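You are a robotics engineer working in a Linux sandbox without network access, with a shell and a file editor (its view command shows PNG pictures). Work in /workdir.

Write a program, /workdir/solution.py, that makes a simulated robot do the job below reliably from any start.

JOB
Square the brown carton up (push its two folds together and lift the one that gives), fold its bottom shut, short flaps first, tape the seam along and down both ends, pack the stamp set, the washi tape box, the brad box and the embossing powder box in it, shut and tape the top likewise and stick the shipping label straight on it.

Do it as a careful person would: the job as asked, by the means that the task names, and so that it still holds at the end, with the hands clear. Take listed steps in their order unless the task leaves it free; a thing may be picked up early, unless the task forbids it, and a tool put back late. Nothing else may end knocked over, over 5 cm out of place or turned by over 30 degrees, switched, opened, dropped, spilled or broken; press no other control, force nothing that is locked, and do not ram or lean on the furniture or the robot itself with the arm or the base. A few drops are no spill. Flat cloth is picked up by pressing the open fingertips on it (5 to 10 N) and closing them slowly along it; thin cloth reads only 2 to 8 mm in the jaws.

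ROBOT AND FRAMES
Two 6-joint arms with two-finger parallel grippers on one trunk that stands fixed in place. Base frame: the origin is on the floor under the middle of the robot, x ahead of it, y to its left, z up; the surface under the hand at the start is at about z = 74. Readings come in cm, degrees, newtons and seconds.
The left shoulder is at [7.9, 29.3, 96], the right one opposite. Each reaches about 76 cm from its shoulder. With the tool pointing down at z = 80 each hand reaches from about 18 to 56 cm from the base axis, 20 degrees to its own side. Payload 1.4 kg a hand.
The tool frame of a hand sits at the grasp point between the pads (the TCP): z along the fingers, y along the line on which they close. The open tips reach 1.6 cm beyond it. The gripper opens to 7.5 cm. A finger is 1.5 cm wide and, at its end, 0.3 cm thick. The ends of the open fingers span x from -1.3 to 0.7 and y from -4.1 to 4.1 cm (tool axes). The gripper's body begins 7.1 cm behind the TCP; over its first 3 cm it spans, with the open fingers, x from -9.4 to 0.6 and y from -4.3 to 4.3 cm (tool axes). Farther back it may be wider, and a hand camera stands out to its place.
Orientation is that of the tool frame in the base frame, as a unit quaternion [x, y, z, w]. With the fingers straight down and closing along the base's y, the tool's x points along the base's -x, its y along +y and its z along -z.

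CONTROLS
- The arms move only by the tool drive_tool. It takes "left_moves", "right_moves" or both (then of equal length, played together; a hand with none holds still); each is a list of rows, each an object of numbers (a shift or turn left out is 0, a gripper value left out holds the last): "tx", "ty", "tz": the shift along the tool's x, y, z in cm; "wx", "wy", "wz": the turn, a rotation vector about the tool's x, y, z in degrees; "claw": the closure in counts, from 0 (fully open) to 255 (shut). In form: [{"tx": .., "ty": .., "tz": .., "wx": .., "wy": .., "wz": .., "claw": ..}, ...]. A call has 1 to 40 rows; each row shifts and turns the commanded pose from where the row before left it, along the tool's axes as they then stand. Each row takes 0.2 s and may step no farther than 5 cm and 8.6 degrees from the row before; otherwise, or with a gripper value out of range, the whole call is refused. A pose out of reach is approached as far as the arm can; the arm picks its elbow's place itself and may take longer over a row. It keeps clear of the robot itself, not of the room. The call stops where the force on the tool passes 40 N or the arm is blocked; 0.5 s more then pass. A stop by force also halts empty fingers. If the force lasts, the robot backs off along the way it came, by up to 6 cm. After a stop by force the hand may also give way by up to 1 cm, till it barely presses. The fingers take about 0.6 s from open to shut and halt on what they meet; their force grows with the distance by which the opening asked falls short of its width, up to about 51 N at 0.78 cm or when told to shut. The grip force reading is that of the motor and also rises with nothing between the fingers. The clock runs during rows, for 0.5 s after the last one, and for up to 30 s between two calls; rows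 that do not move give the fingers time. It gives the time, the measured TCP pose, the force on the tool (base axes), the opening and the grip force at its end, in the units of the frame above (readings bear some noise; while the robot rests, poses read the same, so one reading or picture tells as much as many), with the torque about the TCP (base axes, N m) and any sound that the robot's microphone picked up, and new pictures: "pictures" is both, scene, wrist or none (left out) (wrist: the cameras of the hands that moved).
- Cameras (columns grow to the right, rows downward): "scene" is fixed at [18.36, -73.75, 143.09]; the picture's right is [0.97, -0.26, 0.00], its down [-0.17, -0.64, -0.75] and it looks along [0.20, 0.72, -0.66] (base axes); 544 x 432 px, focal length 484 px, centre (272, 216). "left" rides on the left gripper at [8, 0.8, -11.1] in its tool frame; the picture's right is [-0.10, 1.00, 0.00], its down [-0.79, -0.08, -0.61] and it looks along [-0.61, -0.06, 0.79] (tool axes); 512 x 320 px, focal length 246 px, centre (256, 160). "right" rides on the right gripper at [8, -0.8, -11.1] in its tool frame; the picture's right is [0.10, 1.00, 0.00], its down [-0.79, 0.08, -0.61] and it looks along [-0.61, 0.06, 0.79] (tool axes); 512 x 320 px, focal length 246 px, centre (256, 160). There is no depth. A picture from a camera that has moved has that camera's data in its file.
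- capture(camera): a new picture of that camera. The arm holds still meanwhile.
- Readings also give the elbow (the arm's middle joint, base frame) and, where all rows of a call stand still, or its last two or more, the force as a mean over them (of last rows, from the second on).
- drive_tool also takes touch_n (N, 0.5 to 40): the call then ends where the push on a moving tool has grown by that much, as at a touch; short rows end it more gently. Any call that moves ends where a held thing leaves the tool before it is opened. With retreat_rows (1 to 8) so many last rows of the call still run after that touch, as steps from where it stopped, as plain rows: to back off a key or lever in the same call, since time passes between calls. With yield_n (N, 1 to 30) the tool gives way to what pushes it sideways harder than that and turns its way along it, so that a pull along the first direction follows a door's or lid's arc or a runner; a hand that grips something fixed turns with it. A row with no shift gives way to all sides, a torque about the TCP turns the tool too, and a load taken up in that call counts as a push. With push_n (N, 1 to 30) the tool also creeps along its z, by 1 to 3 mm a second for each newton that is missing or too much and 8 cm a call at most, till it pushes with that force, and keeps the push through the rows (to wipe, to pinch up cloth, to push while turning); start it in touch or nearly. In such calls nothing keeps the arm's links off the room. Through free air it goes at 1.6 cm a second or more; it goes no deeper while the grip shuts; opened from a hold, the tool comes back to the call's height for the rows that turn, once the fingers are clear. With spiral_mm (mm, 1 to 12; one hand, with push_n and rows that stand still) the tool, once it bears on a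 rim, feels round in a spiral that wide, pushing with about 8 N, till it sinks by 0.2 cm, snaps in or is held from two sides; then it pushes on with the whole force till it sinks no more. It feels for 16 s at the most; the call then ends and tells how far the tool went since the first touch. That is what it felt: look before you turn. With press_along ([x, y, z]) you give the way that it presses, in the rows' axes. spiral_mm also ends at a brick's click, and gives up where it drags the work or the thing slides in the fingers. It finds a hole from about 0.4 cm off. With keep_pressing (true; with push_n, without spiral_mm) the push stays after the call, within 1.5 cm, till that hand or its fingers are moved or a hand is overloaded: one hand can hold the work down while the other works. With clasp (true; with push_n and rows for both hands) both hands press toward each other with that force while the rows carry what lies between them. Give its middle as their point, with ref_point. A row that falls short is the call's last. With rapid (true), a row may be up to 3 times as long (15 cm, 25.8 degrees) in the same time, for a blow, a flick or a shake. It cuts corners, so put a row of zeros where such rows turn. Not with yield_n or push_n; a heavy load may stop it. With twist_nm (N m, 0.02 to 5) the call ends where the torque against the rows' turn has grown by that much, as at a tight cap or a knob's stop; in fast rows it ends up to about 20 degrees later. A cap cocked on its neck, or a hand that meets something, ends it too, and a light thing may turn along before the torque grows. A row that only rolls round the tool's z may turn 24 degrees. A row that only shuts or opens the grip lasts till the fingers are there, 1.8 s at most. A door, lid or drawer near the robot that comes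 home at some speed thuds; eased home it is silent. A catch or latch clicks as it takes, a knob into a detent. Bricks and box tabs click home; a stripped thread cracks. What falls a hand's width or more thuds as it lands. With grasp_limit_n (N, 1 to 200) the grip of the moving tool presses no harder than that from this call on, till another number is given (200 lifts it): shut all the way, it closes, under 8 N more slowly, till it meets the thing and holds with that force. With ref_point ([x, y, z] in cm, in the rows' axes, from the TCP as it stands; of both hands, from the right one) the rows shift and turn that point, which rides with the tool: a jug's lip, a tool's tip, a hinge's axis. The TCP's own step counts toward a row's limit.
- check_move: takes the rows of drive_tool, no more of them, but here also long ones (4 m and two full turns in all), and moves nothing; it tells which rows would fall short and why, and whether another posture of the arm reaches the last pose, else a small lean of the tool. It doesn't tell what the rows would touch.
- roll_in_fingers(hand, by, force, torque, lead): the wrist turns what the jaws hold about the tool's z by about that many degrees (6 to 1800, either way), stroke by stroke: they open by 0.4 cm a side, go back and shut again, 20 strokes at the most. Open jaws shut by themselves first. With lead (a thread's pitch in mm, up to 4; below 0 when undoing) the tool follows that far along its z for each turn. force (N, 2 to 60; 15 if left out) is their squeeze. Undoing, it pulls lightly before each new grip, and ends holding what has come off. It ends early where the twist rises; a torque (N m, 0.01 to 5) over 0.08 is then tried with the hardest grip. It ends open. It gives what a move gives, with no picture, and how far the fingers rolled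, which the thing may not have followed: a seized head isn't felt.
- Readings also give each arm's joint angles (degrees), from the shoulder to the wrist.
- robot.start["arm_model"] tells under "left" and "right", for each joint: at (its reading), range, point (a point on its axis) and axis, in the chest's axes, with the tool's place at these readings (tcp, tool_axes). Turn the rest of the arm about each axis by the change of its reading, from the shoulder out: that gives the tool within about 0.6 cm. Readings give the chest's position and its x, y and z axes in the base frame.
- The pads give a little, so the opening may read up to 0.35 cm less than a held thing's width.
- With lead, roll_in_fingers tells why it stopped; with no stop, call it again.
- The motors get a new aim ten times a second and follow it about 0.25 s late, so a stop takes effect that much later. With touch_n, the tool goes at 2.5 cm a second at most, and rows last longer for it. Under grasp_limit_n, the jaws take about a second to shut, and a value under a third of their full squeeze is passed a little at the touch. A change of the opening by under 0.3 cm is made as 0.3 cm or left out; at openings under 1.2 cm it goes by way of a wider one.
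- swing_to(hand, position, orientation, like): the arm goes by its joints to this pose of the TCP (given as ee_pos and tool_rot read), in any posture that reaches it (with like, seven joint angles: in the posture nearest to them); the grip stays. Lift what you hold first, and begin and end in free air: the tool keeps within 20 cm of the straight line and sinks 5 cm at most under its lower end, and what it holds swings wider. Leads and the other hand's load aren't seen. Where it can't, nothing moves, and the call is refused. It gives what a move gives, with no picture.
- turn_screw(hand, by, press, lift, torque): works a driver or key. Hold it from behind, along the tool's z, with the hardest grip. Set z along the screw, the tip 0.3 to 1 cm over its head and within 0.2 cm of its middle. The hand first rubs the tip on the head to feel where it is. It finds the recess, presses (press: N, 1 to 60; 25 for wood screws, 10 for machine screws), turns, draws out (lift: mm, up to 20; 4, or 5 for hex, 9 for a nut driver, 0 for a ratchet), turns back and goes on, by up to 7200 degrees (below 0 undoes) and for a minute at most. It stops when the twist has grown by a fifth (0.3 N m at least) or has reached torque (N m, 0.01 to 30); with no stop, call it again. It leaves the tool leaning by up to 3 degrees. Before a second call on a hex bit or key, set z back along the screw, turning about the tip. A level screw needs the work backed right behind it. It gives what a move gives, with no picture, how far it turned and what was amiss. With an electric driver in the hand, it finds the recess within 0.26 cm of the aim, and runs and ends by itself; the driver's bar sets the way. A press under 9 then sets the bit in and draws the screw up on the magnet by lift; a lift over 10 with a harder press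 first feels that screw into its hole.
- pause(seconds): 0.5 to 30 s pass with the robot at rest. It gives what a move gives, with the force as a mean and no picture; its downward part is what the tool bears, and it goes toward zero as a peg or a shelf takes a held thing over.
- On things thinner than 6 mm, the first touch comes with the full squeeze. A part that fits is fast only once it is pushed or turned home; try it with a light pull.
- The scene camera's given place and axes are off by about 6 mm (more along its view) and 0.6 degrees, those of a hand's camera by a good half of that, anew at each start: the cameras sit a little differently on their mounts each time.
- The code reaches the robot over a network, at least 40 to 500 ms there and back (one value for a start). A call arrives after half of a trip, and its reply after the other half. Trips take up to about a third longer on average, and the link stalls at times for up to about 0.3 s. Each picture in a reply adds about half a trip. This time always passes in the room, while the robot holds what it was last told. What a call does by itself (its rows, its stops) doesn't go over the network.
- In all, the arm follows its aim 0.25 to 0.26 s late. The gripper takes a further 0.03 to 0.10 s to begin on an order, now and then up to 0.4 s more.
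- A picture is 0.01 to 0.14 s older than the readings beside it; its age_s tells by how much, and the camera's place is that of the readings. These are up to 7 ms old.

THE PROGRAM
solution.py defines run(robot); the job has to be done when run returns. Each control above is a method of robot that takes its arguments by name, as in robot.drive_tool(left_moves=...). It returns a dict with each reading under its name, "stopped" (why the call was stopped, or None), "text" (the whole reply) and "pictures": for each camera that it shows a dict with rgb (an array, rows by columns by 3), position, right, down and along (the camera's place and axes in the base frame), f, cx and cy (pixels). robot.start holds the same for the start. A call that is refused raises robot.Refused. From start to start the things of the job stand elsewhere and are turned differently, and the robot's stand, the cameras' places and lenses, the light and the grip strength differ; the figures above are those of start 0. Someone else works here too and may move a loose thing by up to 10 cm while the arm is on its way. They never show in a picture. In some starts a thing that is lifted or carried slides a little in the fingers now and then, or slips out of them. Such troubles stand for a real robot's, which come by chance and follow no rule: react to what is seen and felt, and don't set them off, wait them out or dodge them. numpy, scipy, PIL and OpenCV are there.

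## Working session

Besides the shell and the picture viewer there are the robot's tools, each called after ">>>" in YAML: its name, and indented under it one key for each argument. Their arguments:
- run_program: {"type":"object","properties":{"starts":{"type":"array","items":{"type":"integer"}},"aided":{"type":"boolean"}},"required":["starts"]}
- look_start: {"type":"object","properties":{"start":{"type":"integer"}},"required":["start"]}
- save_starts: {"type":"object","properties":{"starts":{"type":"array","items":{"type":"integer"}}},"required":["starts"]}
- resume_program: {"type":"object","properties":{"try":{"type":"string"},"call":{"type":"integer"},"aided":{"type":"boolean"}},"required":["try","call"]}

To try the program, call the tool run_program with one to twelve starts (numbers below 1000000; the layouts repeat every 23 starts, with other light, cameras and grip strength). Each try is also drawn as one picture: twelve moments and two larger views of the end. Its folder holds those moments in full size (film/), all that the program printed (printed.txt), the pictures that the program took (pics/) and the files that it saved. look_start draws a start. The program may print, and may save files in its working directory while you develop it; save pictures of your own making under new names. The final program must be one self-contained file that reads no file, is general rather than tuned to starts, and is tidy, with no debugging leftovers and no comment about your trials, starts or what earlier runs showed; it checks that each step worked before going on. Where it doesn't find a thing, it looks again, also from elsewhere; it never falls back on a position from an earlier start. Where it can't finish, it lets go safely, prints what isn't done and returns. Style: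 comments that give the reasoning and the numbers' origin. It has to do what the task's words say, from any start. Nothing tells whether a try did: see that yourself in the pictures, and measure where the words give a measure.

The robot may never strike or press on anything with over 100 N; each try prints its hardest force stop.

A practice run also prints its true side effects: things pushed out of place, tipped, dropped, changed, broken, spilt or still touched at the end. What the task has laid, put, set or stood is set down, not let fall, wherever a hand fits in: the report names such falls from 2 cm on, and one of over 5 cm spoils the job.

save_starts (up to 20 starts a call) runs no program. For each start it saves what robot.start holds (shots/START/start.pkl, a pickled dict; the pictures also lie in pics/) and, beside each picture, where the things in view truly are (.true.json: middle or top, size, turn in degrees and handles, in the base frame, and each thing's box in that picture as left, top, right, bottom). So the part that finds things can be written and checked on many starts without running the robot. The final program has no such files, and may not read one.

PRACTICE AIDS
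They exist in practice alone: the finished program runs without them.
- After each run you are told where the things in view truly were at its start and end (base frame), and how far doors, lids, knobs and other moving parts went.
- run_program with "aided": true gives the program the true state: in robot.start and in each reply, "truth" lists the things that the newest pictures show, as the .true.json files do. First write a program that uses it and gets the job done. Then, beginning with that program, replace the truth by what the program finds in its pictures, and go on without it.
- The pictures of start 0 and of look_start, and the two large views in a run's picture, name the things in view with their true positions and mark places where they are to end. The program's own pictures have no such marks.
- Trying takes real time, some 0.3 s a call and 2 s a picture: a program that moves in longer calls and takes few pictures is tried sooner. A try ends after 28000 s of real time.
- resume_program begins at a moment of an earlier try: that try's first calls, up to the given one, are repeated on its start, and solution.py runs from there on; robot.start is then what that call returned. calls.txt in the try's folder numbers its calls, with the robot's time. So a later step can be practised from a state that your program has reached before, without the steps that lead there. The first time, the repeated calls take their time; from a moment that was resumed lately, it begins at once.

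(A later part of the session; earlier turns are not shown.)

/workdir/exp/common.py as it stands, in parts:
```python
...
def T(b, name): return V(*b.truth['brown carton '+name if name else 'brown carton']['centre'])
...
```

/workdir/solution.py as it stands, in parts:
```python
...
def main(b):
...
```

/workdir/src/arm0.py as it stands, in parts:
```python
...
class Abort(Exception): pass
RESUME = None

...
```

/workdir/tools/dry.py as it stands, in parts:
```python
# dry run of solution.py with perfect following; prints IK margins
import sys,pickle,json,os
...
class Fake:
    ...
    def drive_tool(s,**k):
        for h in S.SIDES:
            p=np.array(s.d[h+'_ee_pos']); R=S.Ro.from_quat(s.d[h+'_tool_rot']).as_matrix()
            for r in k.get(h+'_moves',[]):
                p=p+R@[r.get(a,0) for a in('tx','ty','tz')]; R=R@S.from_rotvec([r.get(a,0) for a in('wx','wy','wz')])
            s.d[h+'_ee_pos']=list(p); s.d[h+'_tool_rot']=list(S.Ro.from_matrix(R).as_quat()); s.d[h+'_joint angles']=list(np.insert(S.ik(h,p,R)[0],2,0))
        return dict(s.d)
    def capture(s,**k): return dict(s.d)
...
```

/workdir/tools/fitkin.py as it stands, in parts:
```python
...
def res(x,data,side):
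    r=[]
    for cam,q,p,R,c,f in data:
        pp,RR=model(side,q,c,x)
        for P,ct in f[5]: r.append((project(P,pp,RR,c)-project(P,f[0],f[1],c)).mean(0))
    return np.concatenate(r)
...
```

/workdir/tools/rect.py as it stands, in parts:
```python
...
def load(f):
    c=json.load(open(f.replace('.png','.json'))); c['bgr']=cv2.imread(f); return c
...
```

```bash
cd /workdir && mkdir -p old && cp src/kin.py src/arm0.py old/ && cat > src/a_kin.py <<'E'
import itertools
import math

import cv2
import numpy as np
from scipy.optimize import least_squares
from scipy.spatial.transform import Rotation

X, Y, Z = np.eye(3)
O = np.zeros(3)
SIDES = ("left", "right")
TABLE = 74.0


class Trouble(Exception):
    """A step did not work."""


class Stopped(Trouble):
    """The robot cut a move short."""


# ------------------------------------------------------------------ geometry


def V(*a):
    return np.array(a, float)


def norm(v):
    return float(np.linalg.norm(v))


def unit(v):
    return np.asarray(v, float) / np.linalg.norm(v)


def cos(deg):
    return np.cos(np.radians(deg))


def sin(deg):
    return np.sin(np.radians(deg))


def wrap(deg, period=360.0):
    return (deg + period / 2) % period - period / 2


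def turn(v):
    """The matrix of a rotation vector in degrees."""
    return cv2.Rodrigues(np.radians(np.asarray(v, float)))[0]


def rotvec(R):
    return np.degrees(Rotation.from_matrix(R).as_rotvec())


def Rx(deg):
    c, s = math.cos(math.radians(deg)), math.sin(math.radians(deg))
    return np.array([[1, 0, 0], [0, c, -s], [0, s, c]])


def Ry(deg):
    c, s = math.cos(math.radians(deg)), math.sin(math.radians(deg))
    return np.array([[c, 0, s], [0, 1, 0], [-s, 0, c]])


def Rz(deg):
    c, s = math.cos(math.radians(deg)), math.sin(math.radians(deg))
    return np.array([[c, -s, 0], [s, c, 0], [0, 0, 1]])


def frame(z, x):
    """Axes with z as given and x as near to the given one as can be."""
    z = unit(z)
    x = unit(x - (x @ z) * z)
    return np.column_stack([x, np.cross(z, x), z])


CUBE = np.array(list(itertools.product((-0.5, 0.5), repeat=3)))


class Box:
    def __init__(self, centre, R, size):
        self.centre, self.R, self.size = np.asarray(centre, float), R, np.asarray(size, float)

    def corners(self):
        return self.centre + (CUBE * self.size) @ self.R.T

    def distance(self, points):
        """Signed distance of the points from the box."""
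        d = np.abs((points - self.centre) @ self.R) - self.size / 2
        return np.linalg.norm(np.maximum(d, 0), axis=-1) + np.minimum(d.max(-1), 0)


# ---------------------------------------------------------------- kinematics

# Link lengths and joint ranges are those of robot.start["arm_model"]; its third joint is fixed.
UPPER, FORE, FORE_UP, WRIST, HAND, TIP_OFF = 26.4, 24.5, 6.0, 7.4, 16.63, 4.4
Q_LOW, Q_HIGH = V(-148, -88, 2, -88, 2, -118), V(173, 118, 175, 88, 178, 118)
DOWN = np.diag([-1.0, 1.0, -1.0])  # fingers down, camera toward the robot


def shoulder(sign):
    return V(6, 30 * sign, 96)


def chain(sign, q):
    """A point on each joint's axis, the axes, and the tool pose; sign is +1 for the left arm."""
    R1 = Rz(-sign * q[0])
    p2 = shoulder(sign) + 2 * R1[:, 0]
    p3 = p2 + UPPER * (R1 @ Ry(q[1]))[:, 2]
    p4 = p3 + R1 @ Ry(q[1] + q[2] - 90) @ V(FORE, 0, FORE_UP)
    R4 = R1 @ Ry(q[1] + q[2] + q[3] - 180)
    p5 = p4 - WRIST * R4[:, 2]
    R5 = R4 @ Rx(sign * (q[4] - 90))
    R6 = R5 @ Rz(sign * q[5])
    points = np.array([shoulder(sign), p2, p3, p4, p5, p5])
    axes = np.array([-sign * Z, R1[:, 1], R1[:, 1], R1[:, 1], sign * R4[:, 0], sign * R5[:, 2]])
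    return points, axes, p5 + R6 @ V(-TIP_OFF, 0, -HAND), R6 @ DOWN


def forward(sign, q):
    return chain(sign, q)[2:]


def inverse(sign, p, R):
    """Joint angles (elbow up) for a tool pose, and how many cm the wrist could reach farther."""
    w = p - HAND * R[:, 2] - TIP_OFF * R[:, 0] - shoulder(sign)
    yaw = math.atan2(w[1], w[0])
    M = Rz(-math.degrees(yaw)) @ R @ DOWN
    side = math.asin(max(-1.0, min(1.0, -M[1, 2])))
    pitch = math.atan2(M[0, 2], M[2, 2])
    roll = math.atan2(M[1, 0], M[1, 1])
    r = math.hypot(w[0], w[1]) - 2 + WRIST * math.sin(pitch)
    h = w[2] + WRIST * math.cos(pitch)
    fore, d = math.hypot(FORE, FORE_UP), math.hypot(r, h)
    bend = math.acos(max(-1.0, min(1.0, (d * d - UPPER**2 - fore**2) / (2 * UPPER * fore))))
    q2 = math.atan2(r, h) - math.atan2(fore * math.sin(bend), UPPER + fore * math.cos(bend))
    q3 = bend + math.atan2(FORE_UP, FORE)
    q4 = (pitch - q2 - q3) % (2 * math.pi) - math.pi
    return np.degrees([-sign * yaw, q2, q3, q4, sign * side + math.pi / 2, sign * roll]), UPPER + fore - d


E
cat > src/b_arm.py <<'E'
# ---------------------------------------------------------------------- arms

TIP = V(-0.3, 0, 1.6)  # the middle of the shut fingertips, in tool axes
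STIFFNESS = V(80, 80, 80, 10, 10, 10)  # N m per radian: joint deflection against the force read
FRICTION = V(0.22, 0.55, 0.5, 0.4, 0.5, 0.4)  # degrees by which each joint rests short of its aim
# The finger's outline as the hand cameras show it: z, the x of its slanted edge, its thickness.
FINGER = ((1.6, -1.3, 0.3), (0, -1.9, 0.5), (-1.5, -3.0, 0.9), (-3, -4.5, 1.5), (-4.3, -6.7, 2.1),
          (-5.3, -9.4, 2.3), (-6.7, -9.4, 2.3))


def hand_shape(width):
    """The hand as balls (x, y, z, radius) in tool axes; the first ones are the fingertips."""
    balls = []
    for z, back, thick in FINGER:
        for x in np.linspace(0.6, back, 2 + int(-back / 1.6)):
            balls += [(x, s * (width / 2 + y), z, 0) for s in (1, -1) for y in (0, thick)]
    balls += [(x, y, -8, 0.9) for x in (-8.5, -6.5, -4.4, -2.3, -0.3) for y in (-3.4, -1.2, 1.2, 3.4)]
    balls += [(-TIP_OFF, 0, z, 3.1) for z in (-10.5, -13, -15.5, -18)]
    balls += [(x, 0, -11.7, 0.9) for x in (0.5, 2.5, 4.5, 6.5)] + [(8.8, 0, -11.9, 2.2)]
    return np.array(balls)


class Aim:
    """What a hand is to do: bring its point `at` to p, with axes R, and exert `push` there."""

    def __init__(self, p, R, at=TIP, push=O):
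        self.p, self.R, self.at, self.push = np.asarray(p, float), R, at, push

    def pose(self):
        return self.p - self.R @ self.at, self.R

    def moved(self, shift=O, push=O):
        return Aim(self.p + shift, self.R, self.at, push)

    def toward(self, other, share):
        p = self.p + self.R @ (other.at - self.at)
        R = self.R @ turn(share * rotvec(self.R.T @ other.R))
        return Aim(p + share * (other.p - p), R, other.at, self.push + share * (other.push - self.push))


class Arm:
    """One arm: its calibration, its readings, and the command that it holds."""

    def __init__(self, side, reading):
        self.side, self.sign = side, 1 if side == "left" else -1
        self.error = np.zeros(18)  # joint zeros, base turn and shift, camera turn and shift
        self.load = None  # (weight, centre of mass in tool axes) of what it carries
        self.read(reading)
        self.rest()

    def read(self, reading):
        self.q = np.array(reading[self.side + "_joint angles"])[[0, 1, 3, 4, 5, 6]]
        self.width = reading[self.side + "_grip_width"]

    def rest(self):
        """Take the present place as the command, as the robot does after a stop."""
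        self.sent, self.lead = self.q.copy(), np.zeros(6)
        self.aim = Aim(*self.pose(), at=O)

    def to_world(self, p, R=None, error=None):
        error = self.error if error is None else error
        B, s = turn(error[6:9]), shoulder(self.sign)
        p = s + (p - s) @ B.T + error[9:12]
        return p if R is None else (p, B @ R)

    def pose(self, q=None, error=None):
        """Where the tool truly is at these joint readings."""
        error = self.error if error is None else error
        return self.to_world(*forward(self.sign, (self.q if q is None else q) + error[:6]), error)

    def point(self, at=TIP):
        p, R = self.pose()
        return p + R @ at

    def joints(self, aim):
        """The readings at which the tool is at the aim, and the command that holds it there."""
        B, s = turn(self.error[6:9]), shoulder(self.sign)
        p, R = aim.pose()
        q, spare = inverse(self.sign, s + B.T @ (p - s - self.error[9:12]), B.T @ R)
        points, axes, p, R = chain(self.sign, q)
        forces = [(aim.push, aim.at)] + ([(self.load[0] * Z, self.load[1])] if self.load else [])
        torque = sum(np.cross(axes, (p + R @ at - points) / 100) @ f for f, at in forces)
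        q = q - self.error[:6]
        return q, q + np.degrees(torque / STIFFNESS), spare

    def margin(self, aim):
        """Degrees left to the nearest joint limit; a cm of reach counts as 8 of them."""
        q, command, spare = self.joints(aim)
        both = np.array([q, command])
        return min((both - Q_LOW).min(), (Q_HIGH - both).min(), 8 * (spare - 0.4), 2 * (both[:, 2].min() - 25))

    def push(self, at):
        """The force that the point exerts, from how far the joints are held off their command."""
        points, axes, p, R = chain(self.sign, self.q + self.error[:6])
        torque = np.radians(self.sent - self.lead - self.q) * STIFFNESS
        if self.load:
            torque -= np.cross(axes, (p + R @ self.load[1] - points) / 100) @ (self.load[0] * Z)
        weight = 1 / (FRICTION * STIFFNESS)
        J = np.cross(axes, (p + R @ at - points) / 100)
        return np.linalg.lstsq(J * weight[:, None], torque * weight, rcond=None)[0]

    def balls(self, q=None, width=None):
        """The hand and the links from the elbow on, as centres and radii."""
        q = (self.q if q is None else q) + self.error[:6]
        points, axes, p, R = chain(self.sign, q)
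        hand = hand_shape(self.width if width is None else width)
        links = [points[2] + k * (points[3] - points[2]) for k in np.linspace(0, 1, 7)]
        links += [(points[3] + points[4]) / 2] + [points[4] + k * self.sign * axes[4] for k in (5, 7.5)]
        centres = np.vstack([p + hand[:, :3] @ R.T, links])
        return self.to_world(centres), np.r_[hand[:, 3], np.full(len(links), 3.7)]

    def clearance(self, aim, boxes, width=None):
        centres, radii = self.balls(self.joints(aim)[0], width)
        return min((box.distance(centres) - radii).min() for box in boxes)


class Body:
    """Both arms, moved through drive_tool."""

    ROW = (4.6, 8.0)  # cm and degrees a row, just inside drive_tool's limits

    def __init__(self, robot):
        self.robot = robot
        self.left, self.right = self.arms = [Arm(side, robot.start) for side in SIDES]

    def send(self, commands, claws=None, **options):
        """Play lists of joint commands, leading each joint by its friction."""
        poses = {}
        for arm, qs in commands.items():
            poses[arm] = [forward(arm.sign, arm.sent)]
            for q in qs:
                arm.lead = np.clip(arm.lead + q - (arm.sent - arm.lead), -FRICTION, FRICTION)
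                arm.sent = q + arm.lead
                poses[arm].append(forward(arm.sign, arm.sent))
        self.play(poses, claws, **options)

    def play(self, poses, claws=None, **options):
        rows = {arm: [] for arm in poses}
        for k in range(1, len(next(iter(poses.values())))):
            steps = {arm: (P[k - 1][1].T @ (P[k][0] - P[k - 1][0]), rotvec(P[k - 1][1].T @ P[k][1]))
                     for arm, P in poses.items()}
            n = max(math.ceil(max(norm(t) / 4.95, norm(w) / 8.55, 0.5)) for t, w in steps.values())
            for arm, (t, w) in steps.items():
                for i in range(n):
                    step = [*turn(-w * i / n) @ t / n, *w / n]
                    rows[arm].append(dict(zip(("tx", "ty", "tz", "wx", "wy", "wz"), map(float, step))))
        for arm, width in (claws or {}).items():
            rows[arm][0]["claw"] = round(255 * (1 - min(max(width, 0), 7.5) / 7.5))
        for k in range(0, len(next(iter(rows.values()))), 40):
            reply = self.robot.drive_tool(**{a.side + "_moves": r[k:k + 40] for a, r in rows.items()}, **options)
            for arm in self.arms:
                arm.read(reply)
            if reply["stopped"] or "short by" in reply["text"]:
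                for arm in rows:
                    arm.rest()
                raise Stopped(reply["stopped"] or "a pose is out of reach")

    def move(self, paths, step=2.0, swing=6.0, claws=None, **options):
        """Straight from aim to aim, at so many cm and degrees a row; paths maps arms to aims."""
        paths = {arm: p if isinstance(p, list) else [p] for arm, p in paths.items()}
        commands = {arm: [] for arm in paths}
        for k in range(len(next(iter(paths.values())))):
            n = 1
            for arm, path in paths.items():
                a, b = arm.aim.toward(path[k], 0), path[k]
                n = max(n, norm(b.p - a.p) / step, norm(rotvec(a.R.T @ b.R)) / swing, norm(b.push - a.push) / 1.5)
            n = math.ceil(n)
            for arm, path in paths.items():
                aims = [arm.aim.toward(path[k], (i + 1) / n) for i in range(n)]
                commands[arm] += [np.clip(arm.joints(a)[1], Q_LOW + 1, Q_HIGH - 1) for a in aims]
                arm.aim = path[k]
        self.send(commands, claws, **options)

    def travel(self, paths, pace=1.0, claws=None):
        """From aim to aim by the joints, through free air."""
        paths = {arm: p if isinstance(p, list) else [p] for arm, p in paths.items()}
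        commands = {}
        for arm, path in paths.items():
            qs = [arm.sent - arm.lead]
            for aim in path:
                a, b = qs[-1], np.clip(arm.joints(aim)[1], Q_LOW + 1, Q_HIGH - 1)
                P = [forward(arm.sign, a + (b - a) * k / 12) for k in range(13)]
                n = 12 * max(max(norm(p - o) / self.ROW[0], norm(rotvec(Q.T @ R)) / self.ROW[1])
                             for (o, Q), (p, R) in zip(P, P[1:]))
                n = math.ceil(n / pace / 0.9 + 0.01)
                qs += [a + (b - a) * (k + 1) / n for k in range(n)]
            commands[arm], arm.aim = qs[1:], path[-1]
        n = max(map(len, commands.values()))
        self.send({arm: qs + qs[-1:] * (n - len(qs)) for arm, qs in commands.items()}, claws)

    def grip(self, claws, **options):
        self.play({arm: [forward(arm.sign, arm.sent)] * 2 for arm in claws}, claws, **options)

    def settle(self, *arms, within=0.2):
        """Work off what friction has left between the aims and the readings, in free air."""
        for _ in range(3):
            poses = {}
            for arm in arms:
                if norm(arm.point(arm.aim.at) - arm.aim.p) > within:
                    q, command, _ = arm.joints(arm.aim)
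                    miss, before = q - arm.q, forward(arm.sign, arm.sent)
                    back = (miss * arm.lead < 0) & (np.abs(miss) > 0.2)
                    arm.lead = np.clip(np.where(back, np.sign(miss) * FRICTION, arm.lead + miss), -2.5, 2.5)
                    arm.sent = command + arm.lead
                    poses[arm] = [before, forward(arm.sign, arm.sent)]
            if not poses:
                return
            self.play(poses)


E
cat > src/dev.py <<'E'

# ------------------------------------------------------------------ dev only
import pickle, base64, zlib, traceback, time
np.set_printoptions(precision=2, suppress=True, linewidth=200)
RESUME = None
CAL = None

def enc(o, memo):
    if isinstance(o, Spy): return ('__spy__',)
    if isinstance(o, (list, tuple)) and not hasattr(o, '_fields'): return type(o)(enc(x, memo) for x in o)
    if isinstance(o, dict): return {k: enc(v, memo) for k, v in o.items()}
    if type(o).__name__ in globals() and globals()[type(o).__name__] is type(o) and hasattr(o, '__dict__'):
        if id(o) in memo: return ('__ref__', id(o))
        memo[id(o)] = 1
        return ('__obj__', id(o), type(o).__name__, enc({k: v for k, v in o.__dict__.items() if not k.startswith('_')}, memo))
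    return o

def dec(o, memo, spy):
    if isinstance(o, tuple) and len(o) and isinstance(o[0], str):
        if o[0] == '__spy__': return spy
        if o[0] == '__ref__': return memo[o[1]]
        if o[0] == '__obj__':
            memo[o[1]] = x = object.__new__(globals()[o[2]]); x.__dict__.update(dec(o[3], memo, spy)); return x
    if isinstance(o, (list, tuple)): return type(o)(dec(x, memo, spy) for x in o)
    if isinstance(o, dict): return {k: dec(v, memo, spy) for k, v in o.items()}
    return o

class Spy:
    def __init__(s, robot):
        s.r = robot; s.start = robot.start; s.Refused = robot.Refused; s.n = 0; s.truth = {}; s.marks = {}; s.log = []; s.last = {}
        s.take(robot.start, 'start')
    def take(s, r, tag):
        if 'left_ee_pos' in r: s.last = {k: v for k, v in r.items() if k not in ('pictures', 'truth', 'text')}
        for t in r.get('truth') or []: s.truth[t['name']] = t
        if r.get('pictures'):
            pics = {k: dict(v, rgb=cv2.imencode('.png', v['rgb'])[1]) for k, v in r['pictures'].items()}
            s.log.append(dict(n=s.n, tag=tag, pictures=pics, truth=r.get('truth'), last=s.last))
        if r.get('stopped') or 'short' in r.get('text', '') or 'sound' in r.get('text', '') or 'heard' in r.get('text', ''):
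            print('   >>#%d' % s.n, [l[:230] for l in r['text'].split('\n') if not l.startswith(('left_', 'right_', 'chest', 'time_s', 'right joints', 'left joints', 'pictures', 'stops so'))])
        return r
    def __getattr__(s, name):
        f = getattr(s.r, name)
        def call(**k):
            r = f(**k); s.n += 1
            return s.take(r, k.get('camera', name))
        return call
    def mark(s, name, state):
        s.marks[name] = zlib.compress(pickle.dumps(dict(n=s.n, truth=s.truth, last=s.last, state=enc(state, {}))))
        print('MARK', name, s.n, 't', s.last.get('time_s'))
    def resume(s):
        d = pickle.loads(zlib.decompress(base64.b64decode(RESUME))); s.n, s.truth, s.last = d['n'], d['truth'], d['last']
        return dec(d['state'], {}, s)
    def save(s):
        pickle.dump(s.marks, open('marks.pkl', 'wb')); pickle.dump(s.log, open('log.pkl', 'wb'))

def tell(b, *arms, tag=''):
    for a in arms or b.arms:
        print('#%d' % b.robot.n, tag, a.side[0], 'aim', np.round(a.aim.p, 1), 'err', a.point(a.aim.at) - a.aim.p, np.round(rotvec(a.pose()[1] @ a.aim.R.T), 1), 'push', np.round(a.push(a.aim.at), 1), 'w', a.width, 'q', np.round(a.q).astype(int))

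def snap(b, *cams):
    for c in cams: b.robot.capture(camera=c)

def angles(b, *cams):
    snap(b, *cams); T = b.robot.truth
    print('#%d   ang' % b.robot.n, ' '.join(f"{''.join(w[0] for w in n.split()[2:])}={t['now']:.0f}" for n, t in sorted(T.items()) if 'now' in t and not n.endswith(('back wall', 'left wall'))), [v for k, v in T.get('brown carton', {}).items() if k in ('centre', 'yaw', 'tilt')])

def run(robot):
    spy = Spy(robot); b = None
    try:
        b = spy.resume() if RESUME else begin(spy)
        main(b)
    except Exception:
        print(traceback.format_exc()[-700:])
        for c in ('scene', 'left', 'right'): robot.capture(camera=c)
    finally:
        print(' ' * 1500)
        spy.save()
E
cat > tools/build.py <<'E'
# build.py exp/eN.py [run[:start] mark]
import sys,pickle,base64,glob,zlib,os
s=''.join(open(f).read() for f in sorted(glob.glob('src/[a-z]_*.py')))+open('src/dev.py').read()+open('exp/common.py').read()+open(sys.argv[1]).read()
if len(sys.argv)>2:
    r=sys.argv[2].split(':'); d=glob.glob(f'runs/{int(r[0]):03d}_start'+(r[1] if len(r)>1 else '*'))[0]
    m=pickle.load(open(d+'/marks.pkl','rb'))[sys.argv[3]]
    s=s.replace('RESUME = None','RESUME = %r'%base64.b64encode(m).decode())
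    print('resume',d,pickle.loads(zlib.decompress(m))['n'])
open('solution.py','w').write(s)
E
cat > /tmp/a.py <<'E'
import sys; sys.path.insert(0,'/workdir/tools')
from fitkin import *
for side in SIDES:
    data=[d for d in pickle.load(open('runs/018_start13/cams.pkl','rb')) if d[0]==side]
    sg=[5]*6+[.4]*3+[.25]*3+[.5]*3+[2]*3+[1e-3]*6
    x=least_squares(lambda x:np.r_[res(x,data,side),x/np.array(sg)],np.zeros(24),loss='soft_l1').x
    print(side,list(map(float,np.round(np.r_[x[:6],x[12:18],x[6:12]],2))))
E
python /tmp/a.py
```

```text
left [-0.01, -0.3, 1.18, 4.31, -0.23, -1.44, 0.42, -1.06, 0.0, 2.13, -0.26, -0.65, 0.01, 0.31, -0.09, -0.12, 0.24, -0.33]
right [-0.67, 1.7, 0.36, -6.15, -0.88, 1.88, -0.19, -2.0, -0.01, -3.01, -0.25, -0.1, 0.25, -0.13, -0.06, -0.1, 0.18, 0.11]
```

```bash
cd /workdir && cat > exp/common.py <<'E'

CAL13 = dict(left=[-0.01, -0.3, 1.18, 4.31, -0.23, -1.44, 0.42, -1.06, 0.0, 2.13, -0.26, -0.65, 0.01, 0.31, -0.09, -0.12, 0.24, -0.33],
 right=[-0.67, 1.7, 0.36, -6.15, -0.88, 1.88, -0.19, -2.0, -0.01, -3.01, -0.25, -0.1, 0.25, -0.13, -0.06, -0.1, 0.18, 0.11])
def begin(spy):
    b = Body(spy)
    for a in b.arms: a.error = V(*CAL13[a.side]); a.rest()
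    return b
def scene(b):
    T=b.robot.truth; B=[Box(T[n]['centre'],Rz(T[n]['yaw']),T[n]['size']) for n in ('stamp set','washi tape box','brad box','embossing powder box')]
    g=V(*T['red tape gun']['centre']); G=Rz(T['red tape gun']['yaw'])
    B+=[Box(g+G@V(-9,-1.7,-.4),G,(12.6,2.4,3.2)),Box(g+G@V(3.8,.9,0),G,(9.6,9.6,5.6)),Box(g+G@V(12,-3,0),G,(6.5,6,5.6))]
    return B
def carton(b):
    c=b.robot.truth['brown carton']; return V(*c['centre'][:2],74),Rz(c['yaw']+90)

def square(b,tl=30,tr=25,over=122):
    L,R=b.arms
    b.travel({L:Aim(V(32,18,96),DOWN),R:Aim(V(34,-28,96),DOWN)}); snap(b,'right','left')
    C,G=carton(b); e,d=G[:,0],-G[:,1]; B=scene(b)
    def fold(th): return C+10*d+.35*Z+14*(cos(th)*d+sin(th)*Z)
    plans={}
    for a,P,tilt,h in ((L,C-10*d+.35*Z,tl,.35),(R,fold(2),tr,.84)):
        best=None
        for off in (0,1,-1,2,-2,3,-3):
            for pitch in (0,10,20,30):
                Rt=frame(-Z+a.sign*np.tan(np.radians(tilt))*d+np.tan(np.radians(pitch))*e,-e)
                w=max(0,h/abs(Rt[2,1])-.6); w=w if w>.25 else 0
                aim=Aim(P+off*e,Rt,V(-.3 if pitch==0 else .4,-a.sign*(w/2+.3),1.6))
                c=a.clearance(aim.moved(-a.sign*.7*d),B,w); m=a.margin(aim.moved(O,a.sign*15*d))
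                sc=min(c,1.5)+min(m,10)/5-.05*abs(off)-pitch/100
                if best is None or sc>best[0]: best=(sc,aim,w,off,pitch,c,m)
        plans[a]=best; print(a.side,np.round(best[2:],2))
    aL,aR=plans[L][1],plans[R][1]
    b.travel({L:aL.moved(-.7*d+8*Z),R:aR.moved(.7*d+8*Z)},claws={a:p[2]+.05*(p[2]>0) for a,p in plans.items()})
    b.move({L:aL.moved(-.7*d+Z),R:aR.moved(.7*d+Z)}); b.settle(L,R); tell(b)
    b.move({L:aL.moved(-.7*d,-4*Z),R:aR.moved(.7*d,-4*Z)},step=.5); tell(b); snap(b,'left','right')
    u=unit((aR.p-aL.p)*V(1,1,0))
    b.move({L:[aL.moved(O,F*u-4*Z) for F in (5,15)],R:[aR.moved(O,-F*u-3*Z) for F in (5,15)]},step=.4); tell(b); snap(b,'left','right')
    b.move({L:aL.moved(O,15*u-4*Z),R:aR.moved(fold(12)-fold(2),-15*u+1.3*Z)},step=.5); tell(b); angles(b,'right')
    if b.robot.truth['brown carton right wall']['now']<3: raise Trouble('flat')
    pl,pr=[],[]
    for th,F in ((20,12),(30,9),(45,6),(60,5),(72,4),(85,3)):
        p=aR.p+fold(th)-fold(2); v=unit(p-aL.p)
        pl.append(aL.moved(O,F*v*V(1,1,0)-3*Z)); pr.append(aR.moved(p-aR.p,-F*v))
    b.move({L:pl,R:pr},step=1.2); tell(b); angles(b,'right')
    b.move({L:[aL.moved(-.5*d+.5*Z),aL.moved(-4*d+8*Z),aL.moved(-12*d+16*Z)]},step=3)
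    b.move({R:[aR.moved(fold(th)-fold(2),-1.5*Z) for th in (95,105,over)]},step=1); tell(b,R); angles(b,'right')
    b.move({R:[aR.moved(fold(th)-fold(2)+k*Z) for th,k in ((110,0),(100,.5),(90,1.5),(80,3))]},step=.7); angles(b,'right')
    b.pause=None
E
cat > exp/e8.py <<'E'

def main(b):
    square(b); b.robot.mark('square',b)
E
python tools/build.py exp/e8.py; cat > tools/dry.py <<'E'
# dry run of solution.py with perfect following
import sys,pickle,json,os,glob
sys.path.insert(0,'/workdir'); os.makedirs('/tmp/dry',exist_ok=True); os.chdir('/tmp/dry')
import solution as S, numpy as np
n=sys.argv[1]
class Fake:
    class Refused(Exception): pass
    def __init__(s):
        s.start=pickle.load(open(f'/workdir/shots/{n}/start.pkl','rb')); T={}
        for f in glob.glob(f'/workdir/shots/{n}/pics/*.true.json'):
            for t in json.load(open(f))['things']: T[t['name']]=t
        T.setdefault('red tape gun',dict(name='red tape gun',centre=[42.4,-41.9,76.9],yaw=10))
        T['brown carton right wall']=dict(name='brown carton right wall',now=90)
        s.start['truth']=list(T.values()); s.d=dict(s.start); s.d['text']=''; s.d['stopped']=None; s.d.pop('pictures')
        if S.RESUME:
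            d=pickle.loads(S.zlib.decompress(S.base64.b64decode(S.RESUME))); s.d.update(d['last']); s.d['truth']=[]; s.start=s.d
            b=S.dec(d['state'],{},None); b=getattr(b,'body',b)
            for a in b.arms: s.d[a.side+'_joint angles']=list(np.insert(a.sent,2,0))
        s.P={h:S.forward(g,np.delete(s.d[h+'_joint angles'],2)) for h,g in (('left',1),('right',-1))}
    def drive_tool(s,**k):
        for h,g in (('left',1),('right',-1)):
            p,R=s.P[h]; m=99
            for r in k.get(h+'_moves',[]):
                p=p+R@[r.get(a,0) for a in('tx','ty','tz')]; R=R@S.turn([r.get(a,0) for a in('wx','wy','wz')])
                q,sp=S.inverse(g,p,R); mm=min((q-S.Q_LOW).min(),(S.Q_HIGH-q).min(),8*sp)
                if mm<m: m,qq=mm,q
                if 'claw' in r: s.d[h+'_grip_width']=7.5*(1-r['claw']/255)
            if m<2: print('!! margin',h,round(m,1),np.round(qq))
            s.P[h]=p,R; s.d[h+'_joint angles']=list(np.insert(S.inverse(g,p,R)[0],2,0))
        return dict(s.d)
    def capture(s,**k): return dict(s.d)
    pause=capture
S.run(Fake())
E
python tools/dry.py 13 | cut -c1-170
```

```text
left [ 0.    1.    0.    1.74 49.67]
right [ 1.39  0.   30.    1.55 39.32]
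#8  l aim [38.   4.4 75.4] err [0.52 0.08 0.41] [ 0.2 -1.  -0. ] push [-0.2 -1.4 -1.3] w 0.0 q [ 25  39 109  13  63  29]
#8  r aim [ 36.4 -31.   75.8] err [ 0.39 -0.11  0.36] [-0.5 -0.3 -0.3] push [ 0.2 -0.   0.1] w 1.441176470588235 q [-17  25 133   5  62  -6]
#9  l aim [38.   4.4 74.4] err [-0.51  1.3  -1.71] [3.5 0.5 0.1] push [-0.4 -0.1  0.9] w 0.0 q [ 25  42 111  11  65  28]
#9  r aim [ 36.4 -31.   74.8] err [-1.25 -0.26 -1.34] [-1.8  2.8 -0.1] push [-1.  -0.9  3.2] w 1.441176470588235 q [-17  29 134   2  64  -7]
#12  l aim [38.   3.7 74.4] err [ 0.22 -5.69  2.93] [-12.1  -2.4  -4.2] push [ 0.1  0.9 -0.2] w 0.0 q [ 30  41 108   3  53  33]
#12  r aim [ 36.4 -30.3  74.8] err [-4.41  6.65  0.94] [15.5  8.   5. ] push [ 0.1 -1.5  0.9] w 1.441176470588235 q [-12  30 136   7  49  -2]
#15  l aim [38.   3.7 74.4] err [ 0.22 -5.69  2.93] [-12.1  -2.4  -4.2] push [ 0.1  0.9 -0.2] w 0.0 q [ 30  41 108   3  53  33]
#15  r aim [ 36.4 -30.   77.3] err [-2.25  6.66  2.76] [16.3  3.3  6. ] push [ 0.2 -0.5 -0.6] w 1.441176470588235 q [-12  22 134  11  47  -1]
#16   ang bbf=0 fbf=0 ftf=0 lbf=0 ltf=0 rbf=-0 rw=90 [[36.8, -6.3, 74.2], -91.0, 0]
#17  l aim [38.   3.7 74.4] err [-0.66  0.22 -0.94] [ 0.8  0.7 -0.5] push [ 0.1 -0.6  0.5] w 0.0 q [ 27  42 110  11  63  30]
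#17  r aim [ 36.6 -17.5  88.3] err [-0.06  0.85  0.44] [ 1.3 -0.2  0.8] push [-0.3 -0.1 -0. ] w 1.441176470588235 q [  9   3 128  22  72  19]
#18   ang bbf=0 fbf=0 ftf=0 lbf=0 ltf=0 rbf=-0 rw=90 [[36.8, -6.3, 74.2], -91.0, 0]
#20  r aim [36.8 -8.9 86.2] err [-0.16 -0.22 -0.72] [-1.2  1.  -0.5] push [-1.1 -1.2  2.3] w 1.441176470588235 q [ 24  11 126  15  82  32]
#21   ang bbf=0 fbf=0 ftf=0 lbf=0 ltf=0 rbf=-0 rw=90 [[36.8, -6.3, 74.2], -91.0, 0]
#23   ang bbf=0 fbf=0 ftf=0 lbf=0 ltf=0 rbf=-0 rw=90 [[36.8, -6.3, 74.2], -91.0, 0]
MARK square 23 t 0.0
                                                                                                                                                                          
```

>>> run_program:
  starts: [13]
  aided: true

```text
start 13: the program ran to its end; ended at 32 s after 22 calls; force stops 0; side effects: none; picture: runs/019_start13/film.png
truly, at the start (base frame, cm): brown carton middle [36.8, -6.3, 74.2], turned -91.0 degrees; stamp set middle [31.6, 10.8, 75.5], turned -42.0 degrees; brown carton inside top [32.6, -6.2, 81.3], turned -91.0 degrees; washi tape box middle [28.4, 20.3, 75.9], turned 1.0 degrees; brad box middle [46.5, 8.0, 75.2], turned 86.0 degrees; embossing powder box middle [46.3, 18.0, 75.7], turned 12.0 degrees; shipping label middle [56.2, 17.2, 81.5], turned -87.0 degrees; brown carton left bottom flap middle [28.9, -3.1, 74.8], turned to 0.0 degrees (shut 90.0, open 0.0); brown carton front bottom flap middle [28.4, -6.1, 74.2], turned to 0.0 degrees (shut 90.0, open 0.0); brown carton back bottom flap middle [28.1, -20.1, 75.1], turned to 0.0 degrees (shut 90.0, open 0.0); brown carton left wall middle [36.9, -3.3, 74.8], turned to 2.0 degrees (shut 90.0, open 0.0);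 brown carton right bottom flap middle [28.4, -23.1, 74.4], turned to -0.0 degrees (shut 90.0, open 0.0); brown carton back wall middle [36.5, -20.3, 75.1], turned to 178.0 degrees (shut 90.0, open 0.0); brown carton right wall middle [36.4, -23.3, 74.4], turned to 2.0 degrees (shut 90.0, open 0.0); brown carton left top flap middle [44.9, -3.5, 74.8], turned to 0.0 degrees (shut 90.0, open 0.0); brown carton front top flap middle [45.2, -6.5, 74.2], turned to 0.0 degrees (shut 90.0, open 0.0)
truly, at the end (base frame, cm): brown carton middle [37.1, 6.3, 77.2], turned -91.0 degrees; stamp set middle [31.6, 10.8, 75.5], turned -42.0 degrees; brown carton inside top [32.8, 4.2, 84.0], turned -91.0 degrees; washi tape box middle [28.4, 20.3, 75.9], turned 1.0 degrees; brad box middle [46.5, 9.1, 75.2], turned 90.0 degrees; embossing powder box middle [46.3, 18.0, 75.7], turned 12.0 degrees; shipping label middle [56.2, 17.2, 81.5], turned -87.0 degrees; brown carton left wall middle [37.1, 8.9, 81.6], turned to 26.5 degrees (shut 90.0, open 0.0); brown carton left top flap middle [45.1, 8.7, 81.6], turned to 0.1 degrees (shut 90.0, open 0.0); brown carton left bottom flap middle [29.1, 9.0, 81.6], turned to 0.0 degrees (shut 90.0, open 0.0); brown carton back wall middle [36.8, -7.7, 79.7], turned to 153.5 degrees (shut 90.0, open 0.0); brown carton back bottom flap middle [28.4, -7.5, 79.7], turned to 0.0 degrees (shut 90.0, open 0.0); brown carton back top flap middle [45.2, -7.8, 79.7], turned to 0.0 degrees (shut 90.0, open 0.0); brown carton right wall middle [36.7, -10.3, 75.3], turned to 26.5 degrees (shut 90.0, open 0.0); brown carton front bottom flap middle [28.7, 6.5, 77.2], turned to -0.0 degrees (shut 90.0, open 0.0); brown carton right bottom flap middle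 [28.7, -10.1, 75.3], turned to 0.2 degrees (shut 90.0, open 0.0)
truly, parts that move: brown carton left bottom flap turns from 90 (shut) to 0 (open) degrees: 0 at the start, 0 to 0 on the way, 0 at the end; brown carton front bottom flap turns from 90 (shut) to 0 (open) degrees: 0 at the start, 0 to 0 on the way, -0 at the end; brown carton back bottom flap turns from 90 (shut) to 0 (open) degrees: 0 at the start, 0 to 0 on the way, 0 at the end; brown carton left wall turns from 90 (shut) to 0 (open) degrees: 2 at the start, 2 to 86 on the way, 26.5 at the end; brown carton right bottom flap turns from 90 (shut) to 0 (open) degrees: -0 at the start, -0 to 0.2 on the way, 0.2 at the end; brown carton back wall turns from 90 (shut) to 0 (open) degrees: 178 at the start, 94 to 178 on the way, 153.5 at the end; brown carton right wall turns from 90 (shut) to 0 (open) degrees: 2 at the start, 2 to 86 on the way, 26.5 at the end; brown carton left top flap turns from 90 (shut) to 0 (open) degrees: 0 at the start, 0 to 0.1 on the way, 0.1 at the end
0.28 -0.18] [-0.2 -0.3 -0.4] push [ -0.8 -13.2  -1.9] w 0.0 q [ 27  41 110  10  62  30]
#14  r aim [ 36.4 -30.   77.3] err [0.61 0.81 0.68] [ 1.8 -1.1  0.7] push [-0.6 12.4  1.9] w 1.34 q [-15  22 133   6  60  -4]
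#15   ang bbf=0 btf=0 fbf=0 ftf=0 lbf=0 ltf=0 rbf=-0 rtf=-0 rw=15 [[37.3, -5.8, 74.2], -90.0, 0]
#16  l aim [38.   3.7 74.4] err [-0.22  0.16 -0.41] [ 0.3  0.2 -0.3] push [-0.2 -2.1 -2. ] w 0.0 q [ 26  42 110  11  63  30]
#16  r aim [ 36.6 -17.5  88.3] err [0.02 0.22 0.05] [ 0.2 -0.3  0.1] push [-0.6  1.3 -0.2] w 1.45 q [  9   3 128  22  73  19]
#17   ang bbf=0 btf=0 fbf=0 ftf=0 lbf=0 ltf=0 rbf=-0 rtf=-0 rw=86 [[37.1, -6.0, 74.3], -91.0, 1]
#19  r aim [36.8 -8.9 86.2] err [-0.56 -0.57 -0.77] [-0.9  1.6 -0.2] push [ 0.5  1.  -1.7] w 1.45 q [ 24  10 127  15  82  32]
#20   ang bbf=0 btf=0 fbf=0 ftf=0 lbf=0 ltf=0 rbf=0 rtf=0 rw=26 [[37.1, 6.3, 77.2], -91.0, 18]
#22   ang bbf=0 btf=0 fbf=-0 ftf=-0 lbf=0 ltf=0 rbf=0 rtf=0 rw=26 [[37.1, 6.3, 77.2], -91.0, 18]
MARK square 22 t 31.8
```

```bash
cd /workdir && cat > tools/out.sh <<'E'
#!/bin/bash
d=$(ls -d /workdir/runs/* | tail -1); [ -n "$1" ] && d=$(ls -d /workdir/runs/$1* | tail -1)
grep -v '^ *$' $d/printed.txt | cut -c1-${2:-190}
E
chmod +x tools/out.sh; tools/out.sh
```

```text
left [ 0.    1.    0.    1.74 49.67]
right [ 1.39  0.   30.    1.55 39.32]
#7  l aim [38.   4.4 75.4] err [-0.08  0.11 -0.01] [-0.1 -0.1  0.2] push [-0.3 -0.  -0.2] w 0.0 q [ 25  39 110  13  62  29]
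#7  r aim [ 36.4 -31.   75.8] err [ 0.08 -0.01 -0.03] [-0.2  0.   0.1] push [-0.2 -0.3  0.7] w 1.45 q [-17  26 133   4  62  -7]
#8  l aim [38.   4.4 74.4] err [-0.43  0.68 -0.49] [1.9 0.6 0.3] push [ 0.2 -0.6 -2.5] w 0.0 q [ 25  41 111  12  64  29]
#8  r aim [ 36.4 -31.   74.8] err [-0.37 -0.25 -0.24] [-1.2  1.1  0. ] push [ 0.5  0.3 -2.3] w 1.43 q [-17  28 134   3  63  -7]
#11  l aim [38.   3.7 74.4] err [-0.11 -0.31 -0.17] [-0.4 -0.3 -0.4] push [ -0.8 -13.1  -2. ] w 0.0 q [ 27  41 110  10  62  30]
#11  r aim [ 36.4 -30.3  74.8] err [-0.88  0.73 -0.05] [1.9 1.7 0.4] push [ 1.9 14.6 -4.4] w 1.34 q [-16  28 135   2  61  -5]
#14  l aim [38.   3.7 74.4] err [-0.05 -0.28 -0.18] [-0.2 -0.3 -0.4] push [ -0.8 -13.2  -1.9] w 0.0 q [ 27  41 110  10  62  30]
#14  r aim [ 36.4 -30.   77.3] err [0.61 0.81 0.68] [ 1.8 -1.1  0.7] push [-0.6 12.4  1.9] w 1.34 q [-15  22 133   6  60  -4]
#15   ang bbf=0 btf=0 fbf=0 ftf=0 lbf=0 ltf=0 rbf=-0 rtf=-0 rw=15 [[37.3, -5.8, 74.2], -90.0, 0]
#16  l aim [38.   3.7 74.4] err [-0.22  0.16 -0.41] [ 0.3  0.2 -0.3] push [-0.2 -2.1 -2. ] w 0.0 q [ 26  42 110  11  63  30]
#16  r aim [ 36.6 -17.5  88.3] err [0.02 0.22 0.05] [ 0.2 -0.3  0.1] push [-0.6  1.3 -0.2] w 1.45 q [  9   3 128  22  73  19]
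#17   ang bbf=0 btf=0 fbf=0 ftf=0 lbf=0 ltf=0 rbf=-0 rtf=-0 rw=86 [[37.1, -6.0, 74.3], -91.0, 1]
#19  r aim [36.8 -8.9 86.2] err [-0.56 -0.57 -0.77] [-0.9  1.6 -0.2] push [ 0.5  1.  -1.7] w 1.45 q [ 24  10 127  15  82  32]
#20   ang bbf=0 btf=0 fbf=0 ftf=0 lbf=0 ltf=0 rbf=0 rtf=0 rw=26 [[37.1, 6.3, 77.2], -91.0, 18]
#22   ang bbf=0 btf=0 fbf=-0 ftf=-0 lbf=0 ltf=0 rbf=0 rtf=0 rw=26 [[37.1, 6.3, 77.2], -91.0, 18]
MARK square 22 t 31.8
```

```bash
cd /workdir && python - <<'E'
s=open('exp/common.py').read()
i=s.index("    pl,pr=[],[]")
s=s[:i]+'''    eL,eR=(aL.p-C)@e,(aR.p-C)@e
    C1,G1=V(37,-14,74),np.eye(3)
    def pair(th,F,k=0,phi=0,lean=0,down=0):
        Gk=G@turn(k*rotvec(G.T@G1)); Ck=C+k*(C1-C); e,d=Gk[:,0],-Gk[:,1]
        foot=Ck+10*d+.35*Z
        pl=foot+20*(-cos(phi)*d+sin(phi)*Z)+eL*e; pr=foot+14*(cos(th-phi)*d+sin(th-phi)*Z)+eR*e
        v=unit(pr-pl); T=Gk@G.T
        return Aim(pl,turn(-lean*e)@T@aL.R,aL.at,F*v*(V(1,1,0) if down else 1)-down*Z),Aim(pr,T@aR.R,aR.at,-F*v)
    def go(*ps,**k):
        b.move({L:[p[0] for p in ps],R:[p[1] for p in ps]},**k); tell(b); angles(b,'right')
    go(*[pair(th,F,down=3) for th,F in ((20,12),(30,9),(45,6),(60,4))],pair(72,2,down=1.5),step=1.2)
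    go(pair(80,1.5,.5,2),pair(88,1,1,2,12),step=1.2)
    go(pair(100,1,1,8,12),pair(112,1,1,17,12),pair(over,1,1,25,12),step=1.2); snap(b,'scene')
    go(pair(112,1,1,12,12),pair(102,.5,1,0,12),step=1.2)
    p=pair(84,0,1,0,12)
    go(pair(92,0,1,0,12),(p[0].moved(Y+.5*Z),p[1].moved(-Y+Z)),step=1)
'''
s=s.replace('over=122','over=124')
open('exp/common.py','w').write(s)
E
cat > exp/e8.py <<'E'

def main(b):
    L,R=b.arms
    if not RESUME: square(b); b.robot.mark('square',b)
    C,G=carton(b); C=C+7.35*Z; B=scene(b)
    def hands(C,G,pitch,gap,F,ex=-2.5,tn=0):
        return {a:Aim(C+G@Ry(tn)@V(ex,a.sign*(10.35+gap),0),G@Ry(-pitch)@Rx(-a.sign*50)@DOWN,V(-.3,-a.sign*.3,1.6),-a.sign*F*G[:,1]) for a in b.arms}
    h=hands(C,G,50,3,0); print([(a.clearance(h[a],B,0),a.margin(h[a])) for a in b.arms])
    b.move({L:L.aim.moved(3*Y+7*Z),R:R.aim.moved(-7*Y)},claws={L:0,R:0})
    b.move(h); b.settle(L,R); snap(b,'scene')
    b.move(hands(C,G,50,0,0),step=.7); b.move(hands(C,G,50,0,4),step=.5); tell(b); angles(b,'left','right')
    b.move(hands(C+3*Z,G,50,0,4),step=1); tell(b); angles(b,'scene')
    C=V(37,-13,90); G=np.eye(3)
    b.move(hands(C,G,50,0,4),step=1.5,swing=3); angles(b,'scene')
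    for t in (25,50,70):
        b.move(hands(C-t/90*2*X,G,50-t,0,4,tn=t),step=1,swing=4); angles(b,'scene')
    tell(b); b.robot.mark('hung',b)
    b.move(hands(V(35,-13,85.7),G,-20,0,4,tn=90),step=.7); tell(b); angles(b,'scene','left','right')
    b.move(hands(V(35,-13,85.7),G,-20,2.5,0,tn=90),step=.7); angles(b,'scene')
    b.robot.mark('up',b)
E
python tools/build.py exp/e8.py; python tools/dry.py 13 | grep -v "^#" | cut -c1-170
```

```text
left [ 0.    1.    0.    1.74 49.67]
right [ 1.39  0.   30.    1.55 39.32]
MARK square 27 t 0.0
[(np.float64(0.9640850800907201), np.float64(12.979441253757983)), (np.float64(10.943302991089142), np.float64(21.91338883979418))]
!! margin right 0.6 [ -9.  43.  78.  87.  43. -15.]
MARK hung 47 t 0.0
!! margin right 0.6 [ -9.  46.  81.  87.  43. -15.]
!! margin right 0.6 [-12.  49.  78.  87.  47. -19.]
MARK up 53 t 0.0
                                                                                                                                                                          
```

>>> run_program:
  starts: [13]
  aided: true

```text
start 13: the program ran to its end; ended at 55 s after 48 calls; force stops 0; side effects: none; picture: runs/020_start13/film.png
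truly, at the start (base frame, cm): brown carton middle [36.8, -6.3, 74.2], turned -91.0 degrees; stamp set middle [31.6, 10.8, 75.5], turned -42.0 degrees; brown carton inside top [32.6, -6.2, 81.3], turned -91.0 degrees; washi tape box middle [28.4, 20.3, 75.9], turned 1.0 degrees; brad box middle [46.5, 8.0, 75.2], turned 86.0 degrees; embossing powder box middle [46.3, 18.0, 75.7], turned 12.0 degrees; shipping label middle [56.2, 17.2, 81.5], turned -87.0 degrees; brown carton left bottom flap middle [28.9, -3.1, 74.8], turned to 0.0 degrees (shut 90.0, open 0.0); brown carton front bottom flap middle [28.4, -6.1, 74.2], turned to 0.0 degrees (shut 90.0, open 0.0); brown carton back bottom flap middle [28.1, -20.1, 75.1], turned to 0.0 degrees (shut 90.0, open 0.0); brown carton left wall middle [36.9, -3.3, 74.8], turned to 2.0 degrees (shut 90.0, open 0.0); brown carton right bottom flap middle [28.4, -23.1, 74.4], turned to -0.0 degrees (shut 90.0, open 0.0); brown carton back wall middle [36.5, -20.3, 75.1], turned to 178.0 degrees (shut 90.0, open 0.0); brown carton right wall middle [36.4, -23.3, 74.4], turned to 2.0 degrees (shut 90.0, open 0.0); brown carton left top flap middle [44.9, -3.5, 74.8], turned to 0.0 degrees (shut 90.0, open 0.0); brown carton front top flap middle [45.2, -6.5, 74.2], turned to 0.0 degrees (shut 90.0, open 0.0)
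truly, at the end (base frame, cm): brown carton middle [37.2, -5.4, 74.2], turned -94.0 degrees; stamp set middle [31.6, 10.8, 75.5], turned -42.0 degrees; brown carton inside top [33.0, -5.1, 81.3], turned -94.0 degrees; washi tape box middle [28.4, 20.3, 75.9], turned 1.0 degrees; brad box middle [46.5, 8.0, 75.2], turned 86.0 degrees; shipping label middle [56.2, 17.2, 81.5], turned -87.0 degrees; brown carton left wall middle [37.6, 0.9, 80.3], turned to 56.4 degrees (shut 90.0, open 0.0); brown carton left bottom flap middle [29.6, 1.4, 80.3], turned to 0.0 degrees (shut 90.0, open 0.0); brown carton right wall middle [36.2, -19.4, 80.1], turned to 56.4 degrees (shut 90.0, open 0.0); brown carton right top flap middle [44.1, -20.0, 80.1], turned to -0.0 degrees (shut 90.0, open 0.0); brown carton left top flap middle [45.6, 0.3, 80.3], turned to 0.0 degrees (shut 90.0, open 0.0); brown carton back wall middle [36.6, -13.1, 86.2], turned to 123.6 degrees (shut 90.0, open 0.0); brown carton right bottom flap middle [28.2, -18.8, 80.1], turned to -0.0 degrees (shut 90.0, open 0.0); brown carton back top flap middle [45.0, -13.7, 86.2], turned to 0.0 degrees (shut 90.0, open 0.0); brown carton back bottom flap middle [28.2, -12.5, 86.2], turned to 0.0 degrees (shut 90.0, open 0.0); brown carton front bottom flap middle [28.8, -4.8, 74.2], turned to 0.1 degrees (shut 90.0, open 0.0)
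truly, parts that move: brown carton left bottom flap turns from 90 (shut) to 0 (open) degrees: 0 at the start, 0 to 0 on the way, 0 at the end; brown carton front bottom flap turns from 90 (shut) to 0 (open) degrees: 0 at the start, 0 to 0.1 on the way, 0.1 at the end; brown carton back bottom flap turns from 90 (shut) to 0 (open) degrees: 0 at the start, 0 to 0 on the way, 0 at the end; brown carton left wall turns from 90 (shut) to 0 (open) degrees: 2 at the start, 2 to 119 on the way, 56.4 at the end; brown carton right bottom flap turns from 90 (shut) to 0 (open) degrees: -0 at the start, -0 to -0 on the way, -0 at the end; brown carton back wall turns from 90 (shut) to 0 (open) degrees: 178 at the start, 61 to 178 on the way, 123.6 at the end; brown carton right wall turns from 90 (shut) to 0 (open) degrees: 2 at the start, 2 to 119 on the way, 56.4 at the end; brown carton left top flap turns from 90 (shut) to 0 (open) degrees: 0 at the start, 0 to 0 on the way, 0 at the end
f=0 fbf=0 ftf=0 lbf=0 ltf=0 rbf=-0 rtf=-0 rw=56 [[37.2, -5.4, 74.2], -94.0, 0]
#40   ang bbf=0 btf=0 fbf=0 ftf=0 lbf=0 ltf=0 rbf=-0 rtf=-0 rw=56 [[37.2, -5.4, 74.2], -94.0, 0]
#42   ang bbf=0 btf=0 fbf=0 ftf=0 lbf=0 ltf=0 rbf=-0 rtf=-0 rw=56 [[37.2, -5.4, 74.2], -94.0, 0]
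#42  l aim [34.6 -2.7 92.3] err [ 0.02 -0.85  0.71] [-1.8 -0.8 -0.6] push [0.1 0.  0.1] w 0.0 q [29 27 99 31 37 47]
#42  r aim [ 34.6 -23.4  92.3] err [ 2.31  0.71 -1.16] [ 1.2 -7.3 -1. ] push [ 0.2  0.5 -0.8] w 0.0 q [ -9  42  79  88  42 -15]
MARK hung 42 t 49.7
#43  l aim [35.  -2.7 88.2] err [ 0.13 -0.83  0.72] [-1.7 -0.6 -0.3] push [-0.2 -0.2 -0.1] w 0.0 q [ 28  32 102  24  37  47]
#43  r aim [ 35.  -23.4  88.2] err [0.43 0.98 0.24] [ 1.8 -0.8 -0.8] push [ 0.5  0.3 -0.3] w 0.0 q [ -9  46  81  88  43 -15]
#46   ang bbf=0 btf=0 fbf=0 ftf=0 lbf=0 ltf=0 rbf=-0 rtf=-0 rw=56 [[37.2, -5.4, 74.2], -94.0, 0]
#48   ang bbf=0 btf=0 fbf=0 ftf=0 lbf=0 ltf=0 rbf=-0 rtf=-0 rw=56 [[37.2, -5.4, 74.2], -94.0, 0]
MARK up 48 t 54.7
```

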